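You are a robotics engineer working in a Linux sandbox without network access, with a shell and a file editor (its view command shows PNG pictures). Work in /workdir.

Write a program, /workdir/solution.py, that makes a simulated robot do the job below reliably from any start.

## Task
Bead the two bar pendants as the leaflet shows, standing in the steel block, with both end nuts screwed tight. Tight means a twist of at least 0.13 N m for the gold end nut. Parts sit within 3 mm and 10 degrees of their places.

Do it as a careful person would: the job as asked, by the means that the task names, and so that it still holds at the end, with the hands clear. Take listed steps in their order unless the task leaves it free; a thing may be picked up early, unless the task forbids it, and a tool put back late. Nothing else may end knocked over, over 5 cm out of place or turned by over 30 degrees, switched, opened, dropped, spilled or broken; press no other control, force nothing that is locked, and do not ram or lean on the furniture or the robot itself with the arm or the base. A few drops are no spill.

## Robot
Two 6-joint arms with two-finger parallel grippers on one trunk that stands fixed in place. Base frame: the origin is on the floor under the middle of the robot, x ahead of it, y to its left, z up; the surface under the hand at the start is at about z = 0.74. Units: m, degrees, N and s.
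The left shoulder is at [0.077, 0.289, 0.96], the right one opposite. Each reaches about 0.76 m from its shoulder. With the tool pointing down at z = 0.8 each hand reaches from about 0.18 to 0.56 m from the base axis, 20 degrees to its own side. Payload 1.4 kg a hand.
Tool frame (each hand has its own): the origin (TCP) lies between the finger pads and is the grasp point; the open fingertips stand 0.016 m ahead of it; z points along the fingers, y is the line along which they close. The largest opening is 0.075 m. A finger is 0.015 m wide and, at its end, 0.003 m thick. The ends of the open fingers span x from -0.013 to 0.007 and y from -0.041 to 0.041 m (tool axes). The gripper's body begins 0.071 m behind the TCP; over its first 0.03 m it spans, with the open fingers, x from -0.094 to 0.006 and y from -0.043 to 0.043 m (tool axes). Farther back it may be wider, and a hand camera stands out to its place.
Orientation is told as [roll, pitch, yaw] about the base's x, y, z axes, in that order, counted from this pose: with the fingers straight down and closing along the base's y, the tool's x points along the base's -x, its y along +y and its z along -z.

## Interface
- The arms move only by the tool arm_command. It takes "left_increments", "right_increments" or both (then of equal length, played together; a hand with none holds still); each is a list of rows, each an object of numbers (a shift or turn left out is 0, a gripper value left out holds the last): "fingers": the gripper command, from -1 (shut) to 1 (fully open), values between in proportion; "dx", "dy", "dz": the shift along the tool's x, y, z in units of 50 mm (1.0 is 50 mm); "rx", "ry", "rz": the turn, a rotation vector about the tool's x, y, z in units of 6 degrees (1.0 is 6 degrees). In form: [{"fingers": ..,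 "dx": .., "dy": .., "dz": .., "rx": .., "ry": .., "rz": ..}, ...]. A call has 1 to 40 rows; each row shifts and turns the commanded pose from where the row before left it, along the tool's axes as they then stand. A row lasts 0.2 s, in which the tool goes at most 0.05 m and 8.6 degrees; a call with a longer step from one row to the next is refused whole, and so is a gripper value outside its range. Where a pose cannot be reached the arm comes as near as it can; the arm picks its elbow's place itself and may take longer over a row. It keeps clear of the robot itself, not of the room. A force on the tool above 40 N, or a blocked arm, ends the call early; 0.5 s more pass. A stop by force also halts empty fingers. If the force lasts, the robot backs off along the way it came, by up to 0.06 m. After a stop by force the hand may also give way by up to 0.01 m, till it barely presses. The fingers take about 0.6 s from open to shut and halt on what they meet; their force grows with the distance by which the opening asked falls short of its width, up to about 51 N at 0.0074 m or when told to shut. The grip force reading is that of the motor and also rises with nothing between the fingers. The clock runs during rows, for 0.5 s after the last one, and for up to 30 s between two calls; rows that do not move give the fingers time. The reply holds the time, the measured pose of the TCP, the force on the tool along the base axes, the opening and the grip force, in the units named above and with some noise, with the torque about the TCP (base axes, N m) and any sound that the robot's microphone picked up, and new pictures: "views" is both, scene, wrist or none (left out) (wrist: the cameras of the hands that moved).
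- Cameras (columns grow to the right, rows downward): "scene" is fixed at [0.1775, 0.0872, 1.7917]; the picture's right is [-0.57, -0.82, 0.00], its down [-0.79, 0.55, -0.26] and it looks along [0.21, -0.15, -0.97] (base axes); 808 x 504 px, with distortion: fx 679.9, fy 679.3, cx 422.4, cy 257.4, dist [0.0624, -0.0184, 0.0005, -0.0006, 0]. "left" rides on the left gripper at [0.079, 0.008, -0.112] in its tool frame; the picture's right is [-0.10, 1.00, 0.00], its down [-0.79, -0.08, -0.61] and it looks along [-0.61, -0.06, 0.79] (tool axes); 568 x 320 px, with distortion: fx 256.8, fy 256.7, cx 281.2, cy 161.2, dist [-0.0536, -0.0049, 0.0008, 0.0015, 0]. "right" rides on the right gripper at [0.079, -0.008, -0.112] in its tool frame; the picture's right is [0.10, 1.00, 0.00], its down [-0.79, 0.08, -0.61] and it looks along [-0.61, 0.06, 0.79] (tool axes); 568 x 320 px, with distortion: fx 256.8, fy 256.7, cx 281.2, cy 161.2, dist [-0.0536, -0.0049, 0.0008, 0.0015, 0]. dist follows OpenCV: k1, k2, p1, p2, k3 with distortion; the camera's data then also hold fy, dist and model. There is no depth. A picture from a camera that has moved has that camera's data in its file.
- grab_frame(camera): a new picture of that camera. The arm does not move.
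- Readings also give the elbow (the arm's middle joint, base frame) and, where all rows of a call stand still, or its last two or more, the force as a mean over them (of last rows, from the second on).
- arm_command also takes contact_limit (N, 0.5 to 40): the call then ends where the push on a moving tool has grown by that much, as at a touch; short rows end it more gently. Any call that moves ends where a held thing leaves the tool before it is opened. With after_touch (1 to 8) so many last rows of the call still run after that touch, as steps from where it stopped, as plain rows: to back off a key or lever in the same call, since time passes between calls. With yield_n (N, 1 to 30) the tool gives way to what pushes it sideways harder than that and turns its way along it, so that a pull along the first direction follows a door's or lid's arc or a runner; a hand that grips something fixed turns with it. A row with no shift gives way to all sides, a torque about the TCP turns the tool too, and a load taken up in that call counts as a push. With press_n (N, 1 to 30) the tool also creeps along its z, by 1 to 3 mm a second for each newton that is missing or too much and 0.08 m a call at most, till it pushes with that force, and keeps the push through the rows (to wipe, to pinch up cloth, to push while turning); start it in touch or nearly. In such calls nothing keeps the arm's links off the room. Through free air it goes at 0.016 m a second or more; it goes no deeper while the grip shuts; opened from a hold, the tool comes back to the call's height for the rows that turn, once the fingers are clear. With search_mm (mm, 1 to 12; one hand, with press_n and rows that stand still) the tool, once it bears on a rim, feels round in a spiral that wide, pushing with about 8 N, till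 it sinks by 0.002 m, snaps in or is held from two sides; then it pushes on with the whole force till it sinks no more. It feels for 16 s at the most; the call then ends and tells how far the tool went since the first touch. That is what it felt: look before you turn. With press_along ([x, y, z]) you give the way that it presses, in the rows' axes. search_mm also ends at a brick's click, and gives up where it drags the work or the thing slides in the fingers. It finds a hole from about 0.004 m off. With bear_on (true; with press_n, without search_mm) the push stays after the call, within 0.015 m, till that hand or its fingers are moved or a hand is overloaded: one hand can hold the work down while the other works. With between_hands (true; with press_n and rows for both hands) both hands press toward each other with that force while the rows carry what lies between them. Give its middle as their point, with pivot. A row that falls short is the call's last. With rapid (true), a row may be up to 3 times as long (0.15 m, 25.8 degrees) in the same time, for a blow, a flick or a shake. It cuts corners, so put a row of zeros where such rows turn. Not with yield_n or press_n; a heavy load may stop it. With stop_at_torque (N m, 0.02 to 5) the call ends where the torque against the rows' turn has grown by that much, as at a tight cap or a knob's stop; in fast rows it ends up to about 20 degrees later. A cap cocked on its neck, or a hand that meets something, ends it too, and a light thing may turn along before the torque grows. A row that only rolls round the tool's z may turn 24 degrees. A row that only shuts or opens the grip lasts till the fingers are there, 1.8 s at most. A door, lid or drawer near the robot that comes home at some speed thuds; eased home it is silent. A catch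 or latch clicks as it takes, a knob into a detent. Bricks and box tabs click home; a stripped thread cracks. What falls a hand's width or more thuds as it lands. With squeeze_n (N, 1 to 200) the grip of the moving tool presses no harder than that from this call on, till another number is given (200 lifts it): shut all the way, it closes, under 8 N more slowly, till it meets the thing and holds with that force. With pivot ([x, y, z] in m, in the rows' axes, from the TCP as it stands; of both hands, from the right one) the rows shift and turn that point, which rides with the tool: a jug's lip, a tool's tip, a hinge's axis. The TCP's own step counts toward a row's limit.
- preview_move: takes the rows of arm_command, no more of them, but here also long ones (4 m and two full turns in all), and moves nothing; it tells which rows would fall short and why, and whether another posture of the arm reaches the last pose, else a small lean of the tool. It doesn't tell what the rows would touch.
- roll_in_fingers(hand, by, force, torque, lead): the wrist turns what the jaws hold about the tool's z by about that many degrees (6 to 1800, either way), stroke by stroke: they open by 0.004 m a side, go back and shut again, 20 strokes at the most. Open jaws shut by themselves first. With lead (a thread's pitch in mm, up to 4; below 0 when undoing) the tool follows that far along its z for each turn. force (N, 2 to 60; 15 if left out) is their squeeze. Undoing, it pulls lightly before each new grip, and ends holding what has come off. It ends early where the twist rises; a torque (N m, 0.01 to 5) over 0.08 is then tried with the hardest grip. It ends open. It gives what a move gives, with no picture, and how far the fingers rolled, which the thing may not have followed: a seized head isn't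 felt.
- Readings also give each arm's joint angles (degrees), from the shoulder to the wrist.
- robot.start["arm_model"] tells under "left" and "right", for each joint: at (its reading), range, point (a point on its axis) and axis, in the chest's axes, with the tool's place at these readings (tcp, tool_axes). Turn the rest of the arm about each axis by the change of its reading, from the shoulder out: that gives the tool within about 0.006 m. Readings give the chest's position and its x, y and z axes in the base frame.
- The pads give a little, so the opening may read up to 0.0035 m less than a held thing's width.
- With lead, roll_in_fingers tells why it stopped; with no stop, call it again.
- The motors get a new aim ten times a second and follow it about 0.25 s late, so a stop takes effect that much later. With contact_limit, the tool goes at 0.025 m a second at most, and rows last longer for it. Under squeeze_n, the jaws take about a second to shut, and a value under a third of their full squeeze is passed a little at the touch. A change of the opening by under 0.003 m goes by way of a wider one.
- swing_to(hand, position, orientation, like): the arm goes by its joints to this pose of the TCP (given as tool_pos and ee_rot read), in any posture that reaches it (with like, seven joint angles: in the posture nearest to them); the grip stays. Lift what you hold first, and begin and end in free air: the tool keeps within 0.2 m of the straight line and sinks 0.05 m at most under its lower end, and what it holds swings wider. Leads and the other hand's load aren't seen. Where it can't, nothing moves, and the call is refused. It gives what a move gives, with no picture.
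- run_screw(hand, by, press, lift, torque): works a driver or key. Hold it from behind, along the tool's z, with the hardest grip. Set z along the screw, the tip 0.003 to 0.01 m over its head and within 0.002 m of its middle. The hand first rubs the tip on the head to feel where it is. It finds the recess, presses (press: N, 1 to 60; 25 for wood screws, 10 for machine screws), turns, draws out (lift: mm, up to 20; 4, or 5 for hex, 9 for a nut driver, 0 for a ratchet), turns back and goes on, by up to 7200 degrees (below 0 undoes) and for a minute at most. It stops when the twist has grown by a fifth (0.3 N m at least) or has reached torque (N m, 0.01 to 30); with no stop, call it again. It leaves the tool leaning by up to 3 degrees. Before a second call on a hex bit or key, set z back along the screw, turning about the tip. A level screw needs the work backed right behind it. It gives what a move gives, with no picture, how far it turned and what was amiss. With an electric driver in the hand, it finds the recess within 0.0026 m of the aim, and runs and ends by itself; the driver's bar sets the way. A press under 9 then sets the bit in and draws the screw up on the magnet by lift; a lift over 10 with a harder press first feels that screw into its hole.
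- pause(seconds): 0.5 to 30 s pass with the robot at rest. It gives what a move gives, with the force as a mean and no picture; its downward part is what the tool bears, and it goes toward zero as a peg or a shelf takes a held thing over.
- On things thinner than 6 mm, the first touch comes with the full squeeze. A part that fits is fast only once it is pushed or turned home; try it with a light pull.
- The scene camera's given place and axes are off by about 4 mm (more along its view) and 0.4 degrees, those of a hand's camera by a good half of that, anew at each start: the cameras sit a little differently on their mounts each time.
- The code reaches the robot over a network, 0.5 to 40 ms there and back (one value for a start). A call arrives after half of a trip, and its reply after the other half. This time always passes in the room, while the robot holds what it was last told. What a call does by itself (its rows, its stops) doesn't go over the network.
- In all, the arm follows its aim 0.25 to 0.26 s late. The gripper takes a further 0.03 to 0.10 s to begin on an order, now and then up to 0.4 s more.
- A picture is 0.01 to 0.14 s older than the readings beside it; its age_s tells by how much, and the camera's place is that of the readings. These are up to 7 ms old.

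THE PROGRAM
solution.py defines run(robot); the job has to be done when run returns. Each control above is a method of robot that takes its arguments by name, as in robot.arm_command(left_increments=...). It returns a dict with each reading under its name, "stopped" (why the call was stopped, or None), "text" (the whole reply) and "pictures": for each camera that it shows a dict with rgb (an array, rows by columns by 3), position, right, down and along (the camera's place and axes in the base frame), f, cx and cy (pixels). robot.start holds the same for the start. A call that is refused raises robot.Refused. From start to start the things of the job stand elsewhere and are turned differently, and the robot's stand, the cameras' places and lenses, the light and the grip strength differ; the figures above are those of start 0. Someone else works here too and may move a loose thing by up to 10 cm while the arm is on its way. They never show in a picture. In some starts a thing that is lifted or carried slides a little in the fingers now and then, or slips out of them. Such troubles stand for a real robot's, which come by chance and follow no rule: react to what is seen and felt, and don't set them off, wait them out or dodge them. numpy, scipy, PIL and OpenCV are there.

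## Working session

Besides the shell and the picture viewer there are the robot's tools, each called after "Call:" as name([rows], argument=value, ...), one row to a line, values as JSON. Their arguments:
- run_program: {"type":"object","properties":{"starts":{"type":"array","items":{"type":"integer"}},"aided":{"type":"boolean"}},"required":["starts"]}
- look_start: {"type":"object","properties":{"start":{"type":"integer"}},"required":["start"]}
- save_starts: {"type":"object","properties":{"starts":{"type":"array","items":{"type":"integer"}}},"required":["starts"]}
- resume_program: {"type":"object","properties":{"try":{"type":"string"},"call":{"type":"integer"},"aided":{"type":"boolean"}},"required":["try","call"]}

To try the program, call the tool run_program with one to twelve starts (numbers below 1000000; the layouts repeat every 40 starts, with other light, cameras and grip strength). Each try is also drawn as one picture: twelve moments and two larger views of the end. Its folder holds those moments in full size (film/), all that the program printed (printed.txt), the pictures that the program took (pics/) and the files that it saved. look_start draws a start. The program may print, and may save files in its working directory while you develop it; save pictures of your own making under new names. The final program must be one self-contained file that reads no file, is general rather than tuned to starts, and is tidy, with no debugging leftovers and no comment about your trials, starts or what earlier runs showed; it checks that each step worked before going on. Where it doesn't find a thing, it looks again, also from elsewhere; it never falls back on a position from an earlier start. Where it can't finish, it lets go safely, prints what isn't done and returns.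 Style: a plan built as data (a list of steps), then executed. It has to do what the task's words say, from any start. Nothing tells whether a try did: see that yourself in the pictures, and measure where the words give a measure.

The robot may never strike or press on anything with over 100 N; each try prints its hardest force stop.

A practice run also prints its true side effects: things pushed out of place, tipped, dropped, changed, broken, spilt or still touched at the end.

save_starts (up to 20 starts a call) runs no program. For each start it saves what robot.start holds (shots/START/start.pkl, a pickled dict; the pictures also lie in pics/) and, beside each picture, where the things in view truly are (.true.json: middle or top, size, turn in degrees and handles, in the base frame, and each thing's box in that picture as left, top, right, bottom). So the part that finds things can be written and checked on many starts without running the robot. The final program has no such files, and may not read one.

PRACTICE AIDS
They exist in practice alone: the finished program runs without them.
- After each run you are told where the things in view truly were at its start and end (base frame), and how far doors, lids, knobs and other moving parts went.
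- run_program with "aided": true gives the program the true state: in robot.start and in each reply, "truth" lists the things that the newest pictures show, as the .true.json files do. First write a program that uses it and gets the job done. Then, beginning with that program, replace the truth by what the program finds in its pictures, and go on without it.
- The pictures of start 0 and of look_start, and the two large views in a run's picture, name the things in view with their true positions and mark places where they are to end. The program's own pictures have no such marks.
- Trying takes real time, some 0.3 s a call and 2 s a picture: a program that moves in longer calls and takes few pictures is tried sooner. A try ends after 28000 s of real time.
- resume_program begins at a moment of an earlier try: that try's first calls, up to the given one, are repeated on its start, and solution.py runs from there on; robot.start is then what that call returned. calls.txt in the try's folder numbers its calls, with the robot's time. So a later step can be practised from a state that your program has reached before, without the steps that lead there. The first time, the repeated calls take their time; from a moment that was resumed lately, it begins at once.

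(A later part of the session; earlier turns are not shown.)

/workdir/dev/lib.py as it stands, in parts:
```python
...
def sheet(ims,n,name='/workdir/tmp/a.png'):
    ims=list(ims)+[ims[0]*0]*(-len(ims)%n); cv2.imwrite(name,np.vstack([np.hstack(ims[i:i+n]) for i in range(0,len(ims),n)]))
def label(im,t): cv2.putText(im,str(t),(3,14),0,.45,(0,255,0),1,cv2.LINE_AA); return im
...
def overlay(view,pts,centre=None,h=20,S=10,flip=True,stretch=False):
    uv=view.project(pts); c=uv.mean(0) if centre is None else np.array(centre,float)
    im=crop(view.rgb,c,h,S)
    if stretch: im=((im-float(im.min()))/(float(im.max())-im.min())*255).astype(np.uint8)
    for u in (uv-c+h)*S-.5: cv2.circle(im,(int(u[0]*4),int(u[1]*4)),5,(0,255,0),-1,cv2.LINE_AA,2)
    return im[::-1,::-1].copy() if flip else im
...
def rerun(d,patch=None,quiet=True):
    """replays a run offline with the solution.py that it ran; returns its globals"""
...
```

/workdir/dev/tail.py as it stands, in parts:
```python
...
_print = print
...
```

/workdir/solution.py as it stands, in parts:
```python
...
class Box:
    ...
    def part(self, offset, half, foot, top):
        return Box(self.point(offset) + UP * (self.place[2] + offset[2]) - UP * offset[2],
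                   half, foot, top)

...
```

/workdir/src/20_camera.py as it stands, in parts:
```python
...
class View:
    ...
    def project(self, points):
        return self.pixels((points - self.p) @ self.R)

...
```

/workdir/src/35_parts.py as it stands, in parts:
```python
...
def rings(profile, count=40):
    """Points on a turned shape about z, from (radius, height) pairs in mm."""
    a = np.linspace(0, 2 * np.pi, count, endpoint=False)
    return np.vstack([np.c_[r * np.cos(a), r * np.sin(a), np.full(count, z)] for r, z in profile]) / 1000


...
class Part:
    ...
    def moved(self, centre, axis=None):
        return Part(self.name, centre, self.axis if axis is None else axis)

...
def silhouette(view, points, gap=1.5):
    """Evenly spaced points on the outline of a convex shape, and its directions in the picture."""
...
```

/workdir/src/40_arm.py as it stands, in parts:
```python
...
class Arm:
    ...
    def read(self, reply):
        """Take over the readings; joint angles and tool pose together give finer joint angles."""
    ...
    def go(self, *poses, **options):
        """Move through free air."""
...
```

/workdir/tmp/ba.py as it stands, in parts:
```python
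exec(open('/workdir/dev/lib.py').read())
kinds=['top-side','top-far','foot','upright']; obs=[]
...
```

View /workdir/tmp/a.png

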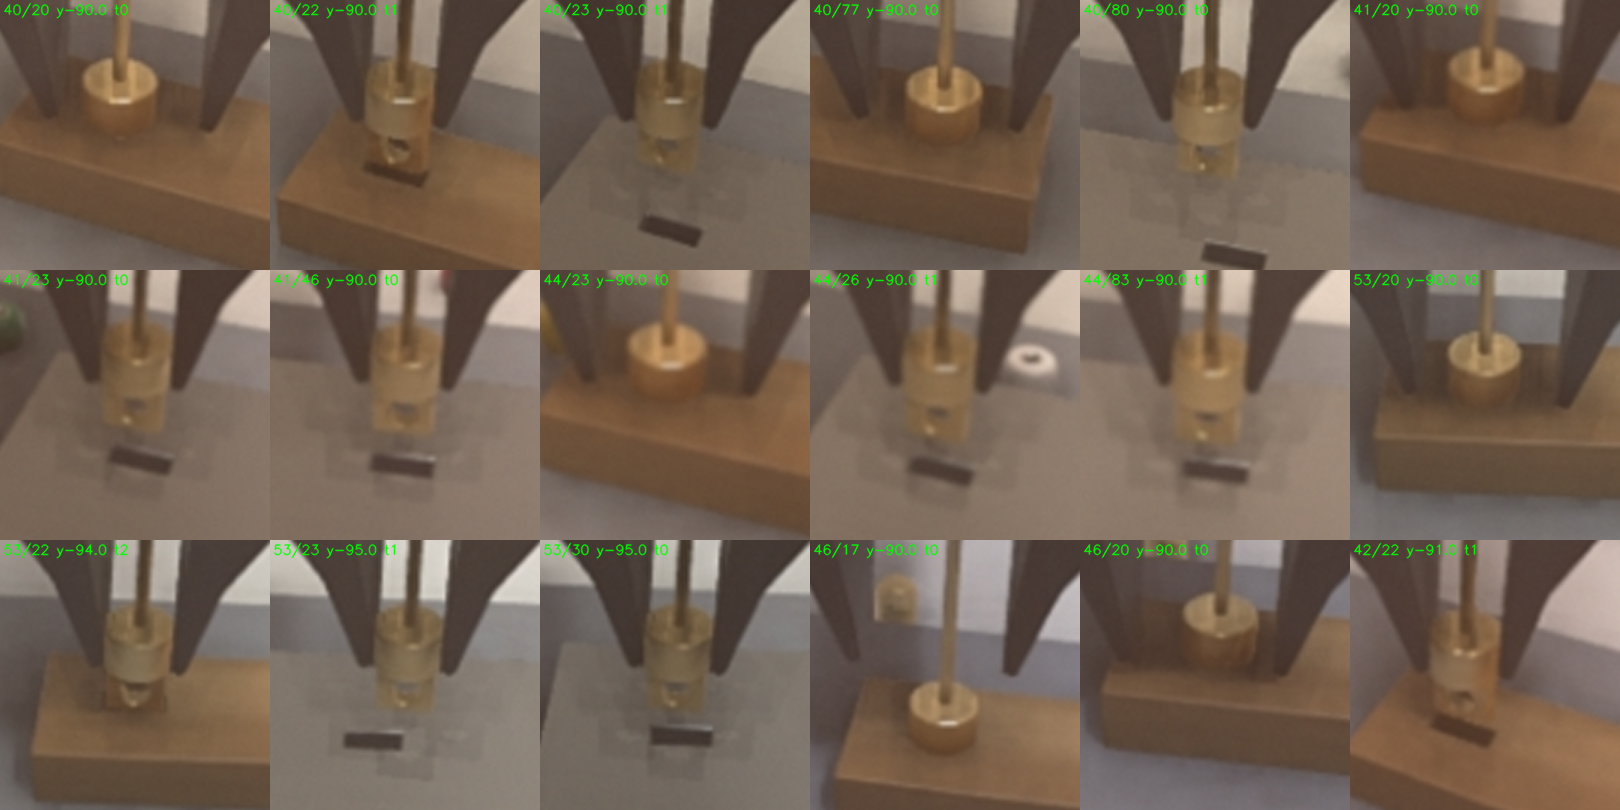

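```bash
cd /workdir && cat > tmp/t.py <<'E'
exec(open('/workdir/dev/lib.py').read())
ims=[]
def patch(G):
    J=G['Job']; sg=J.sighted
    def sighted(self,view,part,doubt):
        c=sg(self,view,part,doubt)
        if part.name!='bar' and G['TAPE'].n in (95,104,115,134,137,143,146,155,167,170,182,207):
            pts=np.vstack([rings([(2.5,6)],8),rings([(3.5,6)],8),silhouette(view,part.moved(c).points-c,4)[0]*0])+c
            pts=np.vstack([pts,silhouette(view,part.moved(c).points,4)[0]])
            ims.append(label(overlay(view,pts,view.project(c),20,7,stretch=True),G['TAPE'].n))
        return c
    J.sighted=sighted
rerun('runs/016_start44',patch); sheet(ims,6)
E
python3 tmp/t.py
```

```text
(no output)
```

View /workdir/tmp/a.png

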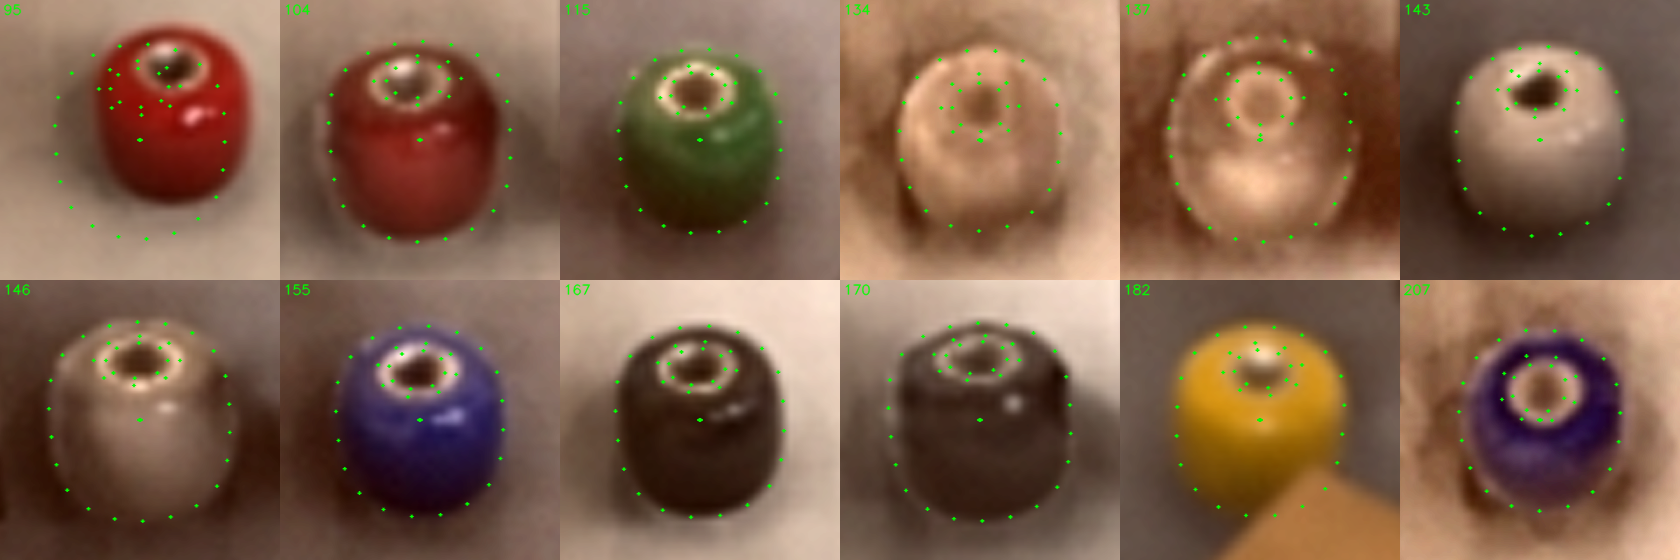

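```bash
cd /workdir && cat > tmp/t.py <<'E'
exec(open('/workdir/dev/lib.py').read())
D=[]
def patch(G):
    A=G['Arm']; go=A.go
    def g(self,*a,**k):
        q0=self.q.copy(); go(self,*a,**k)
        if self.q[2]>np.radians(-35): D.append((run_,self.hand,np.degrees(self.last_travel),np.degrees(self.last_aim-self.q),np.degrees(self.q-q0)))
    A.go=g
for run_ in ('019_start40','019_start44','020_start41','020_start43','020_start59'): rerun('runs/'+run_,patch)
tr=np.array([d[2] for d in D]); lag=np.array([d[3] for d in D]); mv=np.array([d[4] for d in D])
for j in range(6):
    for lo,hi in ((-99,-3),(-3,-.5),(-.5,-.1),(.1,.5),(.5,3),(3,99)):
        m=(tr[:,j]>lo)&(tr[:,j]<=hi)
        _print(('%5.2f±%.2f n%-3d'%(lag[m,j].mean(),lag[m,j].std(),m.sum())) if m.sum()>2 else ' '*15,end=' | ')
    _print()
for key in sorted({d[:2] for d in D}):
    m=np.array([d[:2]==key for d in D]); _print(key,m.sum(),np.array([np.median((lag[:,j]*np.sign(tr[:,j]))[m&(abs(tr[:,j])>.5)]) for j in range(6)]))
E
python3 tmp/t.py 2>&1 | grep -v -i warn
```

```text
-0.20±0.12 n34  |                 | -0.19±0.09 n91  |  0.22±0.09 n118 |  0.30±0.07 n4   |  0.21±0.19 n25  | 
-0.69±0.34 n39  | -1.08±0.23 n73  | -0.77±0.23 n41  |  0.74±0.22 n104 |  0.73±0.19 n91  |  0.74±0.26 n52  | 
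-0.70±0.38 n69  | -0.61±0.36 n85  | -0.34±0.31 n7   |                 |  0.48±0.37 n224 |  0.56±0.35 n48  | 
-0.43±0.33 n45  | -0.46±0.32 n230 |                 |  0.25±0.17 n7   |  0.32±0.31 n46  |  0.40±0.28 n103 | 
-0.47±0.18 n18  | -0.30±0.14 n5   | -0.40±0.13 n103 |  0.37±0.12 n78  |  0.33±0.26 n10  |  0.44±0.18 n17  | 
-0.34±0.26 n16  | -0.34±0.28 n7   | -0.30±0.12 n82  |  0.30±0.12 n74  |  0.29±0.27 n5   |  0.40±0.17 n26  | 
('019_start40', 'right') 158 [0.28 0.87 0.44 0.34 0.53 0.56]
('019_start44', 'right') 156 [0.34 0.89 0.58 0.52 0.43 0.4 ]
('020_start41', 'left') 24 [0.21 0.73 0.78 0.46 0.36 0.23]
('020_start41', 'right') 24 [0.27 0.63 0.61 0.37 0.47 0.45]
('020_start43', 'left') 26 [0.25 0.72 0.58 0.39 0.35 0.55]
('020_start43', 'right') 23 [0.11 0.71 0.63 0.33 0.48 0.38]
('020_start59', 'left') 24 [0.19 0.66 0.31 0.44 0.25 0.22]
('020_start59', 'right') 25 [0.2  0.9  0.75 0.4  0.47 0.43]
```

```bash
cd /workdir && cat exp/e9.py | head -70; tail -30 runs/013_start2/printed.txt | cut -c1-200
```

```text
    def held(v,g,shape=BEAD):
        P,RR=a.pose; c=P+RR@g; v.hidden[:]=False; ray=unit(c-v.p); e1=unit(np.cross(ray,UP)); e2=np.cross(UP,e1)
        d,_,f,_=fit_shape(v,shape+c,.002**2*(np.eye(3)-.99*np.outer(ray,ray)),(4,3,2,2))
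        r2=unit(c+d-v.p); u=RR@up; c2=v.p+r2*((c-v.p)@u)/(r2@u)
        return (c2-P)@RR,f.mean()
    def rod(v):
        S=flat(cal.fixtures().slots['right'].place)+UP*BLOCK_Z; v.hidden[:]=False
        d,_,f,_=fit_shape(v,COLLAR+S,np.diag([.001,.001,.0001])**2,(3,2,2)); d2,_,f2,_=fit_shape(v,ROD+S,np.diag([.001,.001,.0001])**2,(3,2,2))
        print('   collar',d*1e3,f.mean().round(2),'rod',d2*1e3,f2.mean().round(2)); return S+d2*[1,1,0]+UP*.064

    def show(name): print([(t['centre'],t['tilt'],t['yaw']) for t in truth(name)+truth('bar') if norm(np.array(t['centre'][:2])-slot[:2])<.02])
    def enter(g,R,half,depth,shape):
        a.go((slot+[0,0,.064+half+.016]-R@g,R),step=.01,look=True); v=look(a,'over',('left',)); g,f=held(v,g,shape); print('g',g*1e3,f); tip=rod(v)
        def err(): P,RR=a.pose; e=P+RR@g-tip-UP*half; print('    err',e@fw*1e3); return e
        for attempt in range(3):
            e=err(); a.nudge(g,-e+UP*.008,look=True); look(a,'',('left',))
            e=err(); a.nudge(g,-e+UP*.003); e=err()
            for k in range(3):
                if norm(e[:2])<.0006: break
                a.nudge(g,-flat(e)); e=err()
            a.nudge(g,-e-UP*depth,look=True); look(a,'',('left',)); e=err(); state(a)
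            if e[2]<-depth+.0015: return g,tip
            a.go((tip+[0,0,half+.012]-R@g,R),step=.005)
        return g,tip
    g=g-up*(g@up)+up*(np.array([.0062,0,.016])@up+.006)
    R=attitude(a.bearing(slot),22); fw=rot_z(np.radians(a.bearing(slot)))
    g,tip=enter(g,R,.006,.004,BEAD); show('white')
    a.follow([(tip+[0,0,-.015]-R@g,R)],step=.004,look=True); look(a,'',('left',)); show('white')
    a.fingers(.024,look=True); state(a,'released'); look(a,'',('left',)); show('white')
    a.go((tip+[0,0,.04]-R@g,R),step=.01)
    nut=np.array([.377,-.091,.758]); R=attitude(20,15); G=np.array([0,0,.0094]); p=nut-R@G
    a.go((p+[0,0,.12],R)); a.go((p+[0,0,.02],R),step=.02,look=True); look(a,'over',('left',))
    P,RR=a.pose; a.nudge(G,nut+UP*.003-P-RR@G,step=.004); P,RR=a.pose; a.nudge(G,nut-UP*.002-P-RR@G); state(a,'down')
    a.fingers(0,look=True,squeeze_n=20); state(a,'shut'); look(a,'',('left',)); P,RR=a.pose
    g=(nut-P)@RR; up=UP@RR; print('g',g*1e3); g=g-up*(g@up)+up*(np.array([.0062,0,.016])@up+.008); print('g',g*1e3)
    NUT=rings([(6.5,-8),(6.5,1.5)]+[(6.5*np.cos(t),1.5+6.5*np.sin(t)) for t in np.linspace(.2,1.5,7)])
    a.go((p+[0,0,.13],R),step=.02); b=a.bearing(slot); R=attitude(b+55,15); a.go((slot+[0,0,.11]-R@g,R))
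    g,tip=enter(g,R,.008,.003,NUT); show('nut')
    for k in range(4):
        P,RR=a.pose; z=(P+RR@g)[2]; c=flat(tip)+UP*z
        def ring(y0,y1): return [(c-attitude(b+y,15)@g,attitude(b+y,15)) for y in np.linspace(y0,y1,15)[1:]]
        a.follow(ring(55,-55),turn=8.3,push=-1.5*UP,look=True); state(a,'turned'); look(a,'',('left',)); show('nut'); P,RR=a.pose; print((P+RR@g-tip)*1e3,np.degrees(a.last_aim-a.q))
        a.fingers(.022,look=True); show('nut'); a.follow(ring(-55,55),turn=8.3); a.fingers(0,squeeze_n=20); state(a,'shut')
    err [-0.51  0.3   0.25]
77  r True 199/220 pos [386.04 -39.42 854.04] jump [-0.05  0.01  0.25] [-0.    0.   -0.01] op 12.5
    err [-0.19 -0.44 -3.05]
77  pos [386.04 -39.42 854.04] F [-0.9, 0.1, 0.2] M [0.01, 0.01, -0.02] op 12.5 16.8 
[([0.386, -0.036, 0.843], 0, -98.0), ([0.386, -0.035, 0.802], 1, -90.0)]
78 turned pos [382.2  -34.21 853.31] F [-1.5, -2.4, 1.2] M [0.02, 0.03, 0.03] op 12.5 16.4 
78  r True 375/385 pos [381.26 -34.88 853.27] jump [-0.94 -0.66 -0.05] [-0.02  0.18 -0.07] op 12.5
[([0.385, -0.035, 0.843], 0, 153.0), ([0.385, -0.035, 0.802], 0, -95.0)]
[-0.53  0.31  4.19] [ 0.25  1.12 -0.58  0.84 -0.57 -0.48]
[([0.385, -0.035, 0.843], 0, 153.0), ([0.385, -0.035, 0.802], 0, -95.0)]
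81 shut pos [386.24 -39.06 853.49] F [-2.3, -1.5, 0.2] M [-0.02, -0.05, 0.0] op 12.5 17.3 
82 turned pos [382.24 -34.74 853.41] F [-2.3, -2.1, 1.2] M [0.04, 0.01, 0.02] op 12.5 16.9 
82  r True 375/381 pos [382.24 -35.09 853.69] jump [ 0.   -0.35  0.28] [-0.04  0.01 -0.02] op 12.5
[([0.386, -0.036, 0.843], 1, 45.0), ([0.386, -0.035, 0.802], 1, -95.0)]
[0.45 0.06 4.61] [ 0.29  0.96 -0.14  0.27 -0.53 -0.56]
[([0.385, -0.035, 0.843], 0, 45.0), ([0.385, -0.035, 0.802], 0, -95.0)]
85 shut pos [386.77 -38.93 852.44] F [-2.0, -0.4, 0.0] M [0.0, 0.01, 0.0] op 12.5 18.1 
86 turned pos [382.81 -34.69 851.94] F [-2.5, -3.8, 0.6] M [0.01, -0.03, 0.07] op 12.4 17.7 
86  r True 380/385 pos [382.61 -34.89 851.92] jump [-0.2  -0.21 -0.02] [-0.05  0.02  0.01] op 12.4
[([0.386, -0.035, 0.843], 1, -62.0), ([0.386, -0.035, 0.802], 1, -95.0)]
[0.86 0.26 2.85] [ 0.23  0.92 -0.22  0.51 -0.31 -0.79]
[([0.385, -0.035, 0.843], 0, -61.0), ([0.385, -0.035, 0.802], 0, -95.0)]
89 shut pos [386.46 -37.94 851.54] F [-2.1, -0.4, -0.5] M [0.0, -0.01, 0.02] op 12.3 17.4 
90 turned pos [382.91 -34.9  850.73] F [-1.5, -2.8, 2.2] M [0.03, -0.01, 0.06] op 12.3 16.9 
90  r True 373/384 pos [382.95 -34.73 850.74] jump [0.04 0.17 0.01] [ 0.02 -0.01  0.03] op 12.3
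[([0.386, -0.035, 0.842], 1, -169.0), ([0.386, -0.035, 0.802], 0, -95.0)]
[1.22 0.44 1.68] [ 0.26  1.08 -0.5   0.83 -0.29 -0.7 ]
[([0.385, -0.035, 0.842], 0, -168.0), ([0.385, -0.035, 0.802], 0, -95.0)]
93 shut pos [386.96 -37.32 850.41] F [-2.2, 0.0, 0.3] M [-0.01, -0.01, 0.01] op 12.3 16.4 
calls 93 pictures 55
```

```bash
cd /workdir; ls; ls src dev exp; wc -l src/*
```

```text
dev
exp
pics
runs
shots
solution.py
src
start0
tmp
dev:
build.py
ed.py
layouts.pkl
lib.py
poses.py
strip.py
tail.py

exp:
a1.py
aid.py
base.py
common.py
e1.py
e10.py
e11.py
e12.py
e13.py
e2.py
e3.py
e4.py
e5.py
e6.py
e7.py
e8.py
e9.py
kin.py
vis.py

src:
00_head.py
10_geometry.py
20_camera.py
30_fixtures.py
35_parts.py
40_arm.py
50_space.py
55_choices.py
60_job.py
90_plan.py
   15 src/00_head.py
  137 src/10_geometry.py
  176 src/20_camera.py
  200 src/30_fixtures.py
   70 src/35_parts.py
  322 src/40_arm.py
   91 src/50_space.py
  147 src/55_choices.py
  271 src/60_job.py
   19 src/90_plan.py
 1448 total
```

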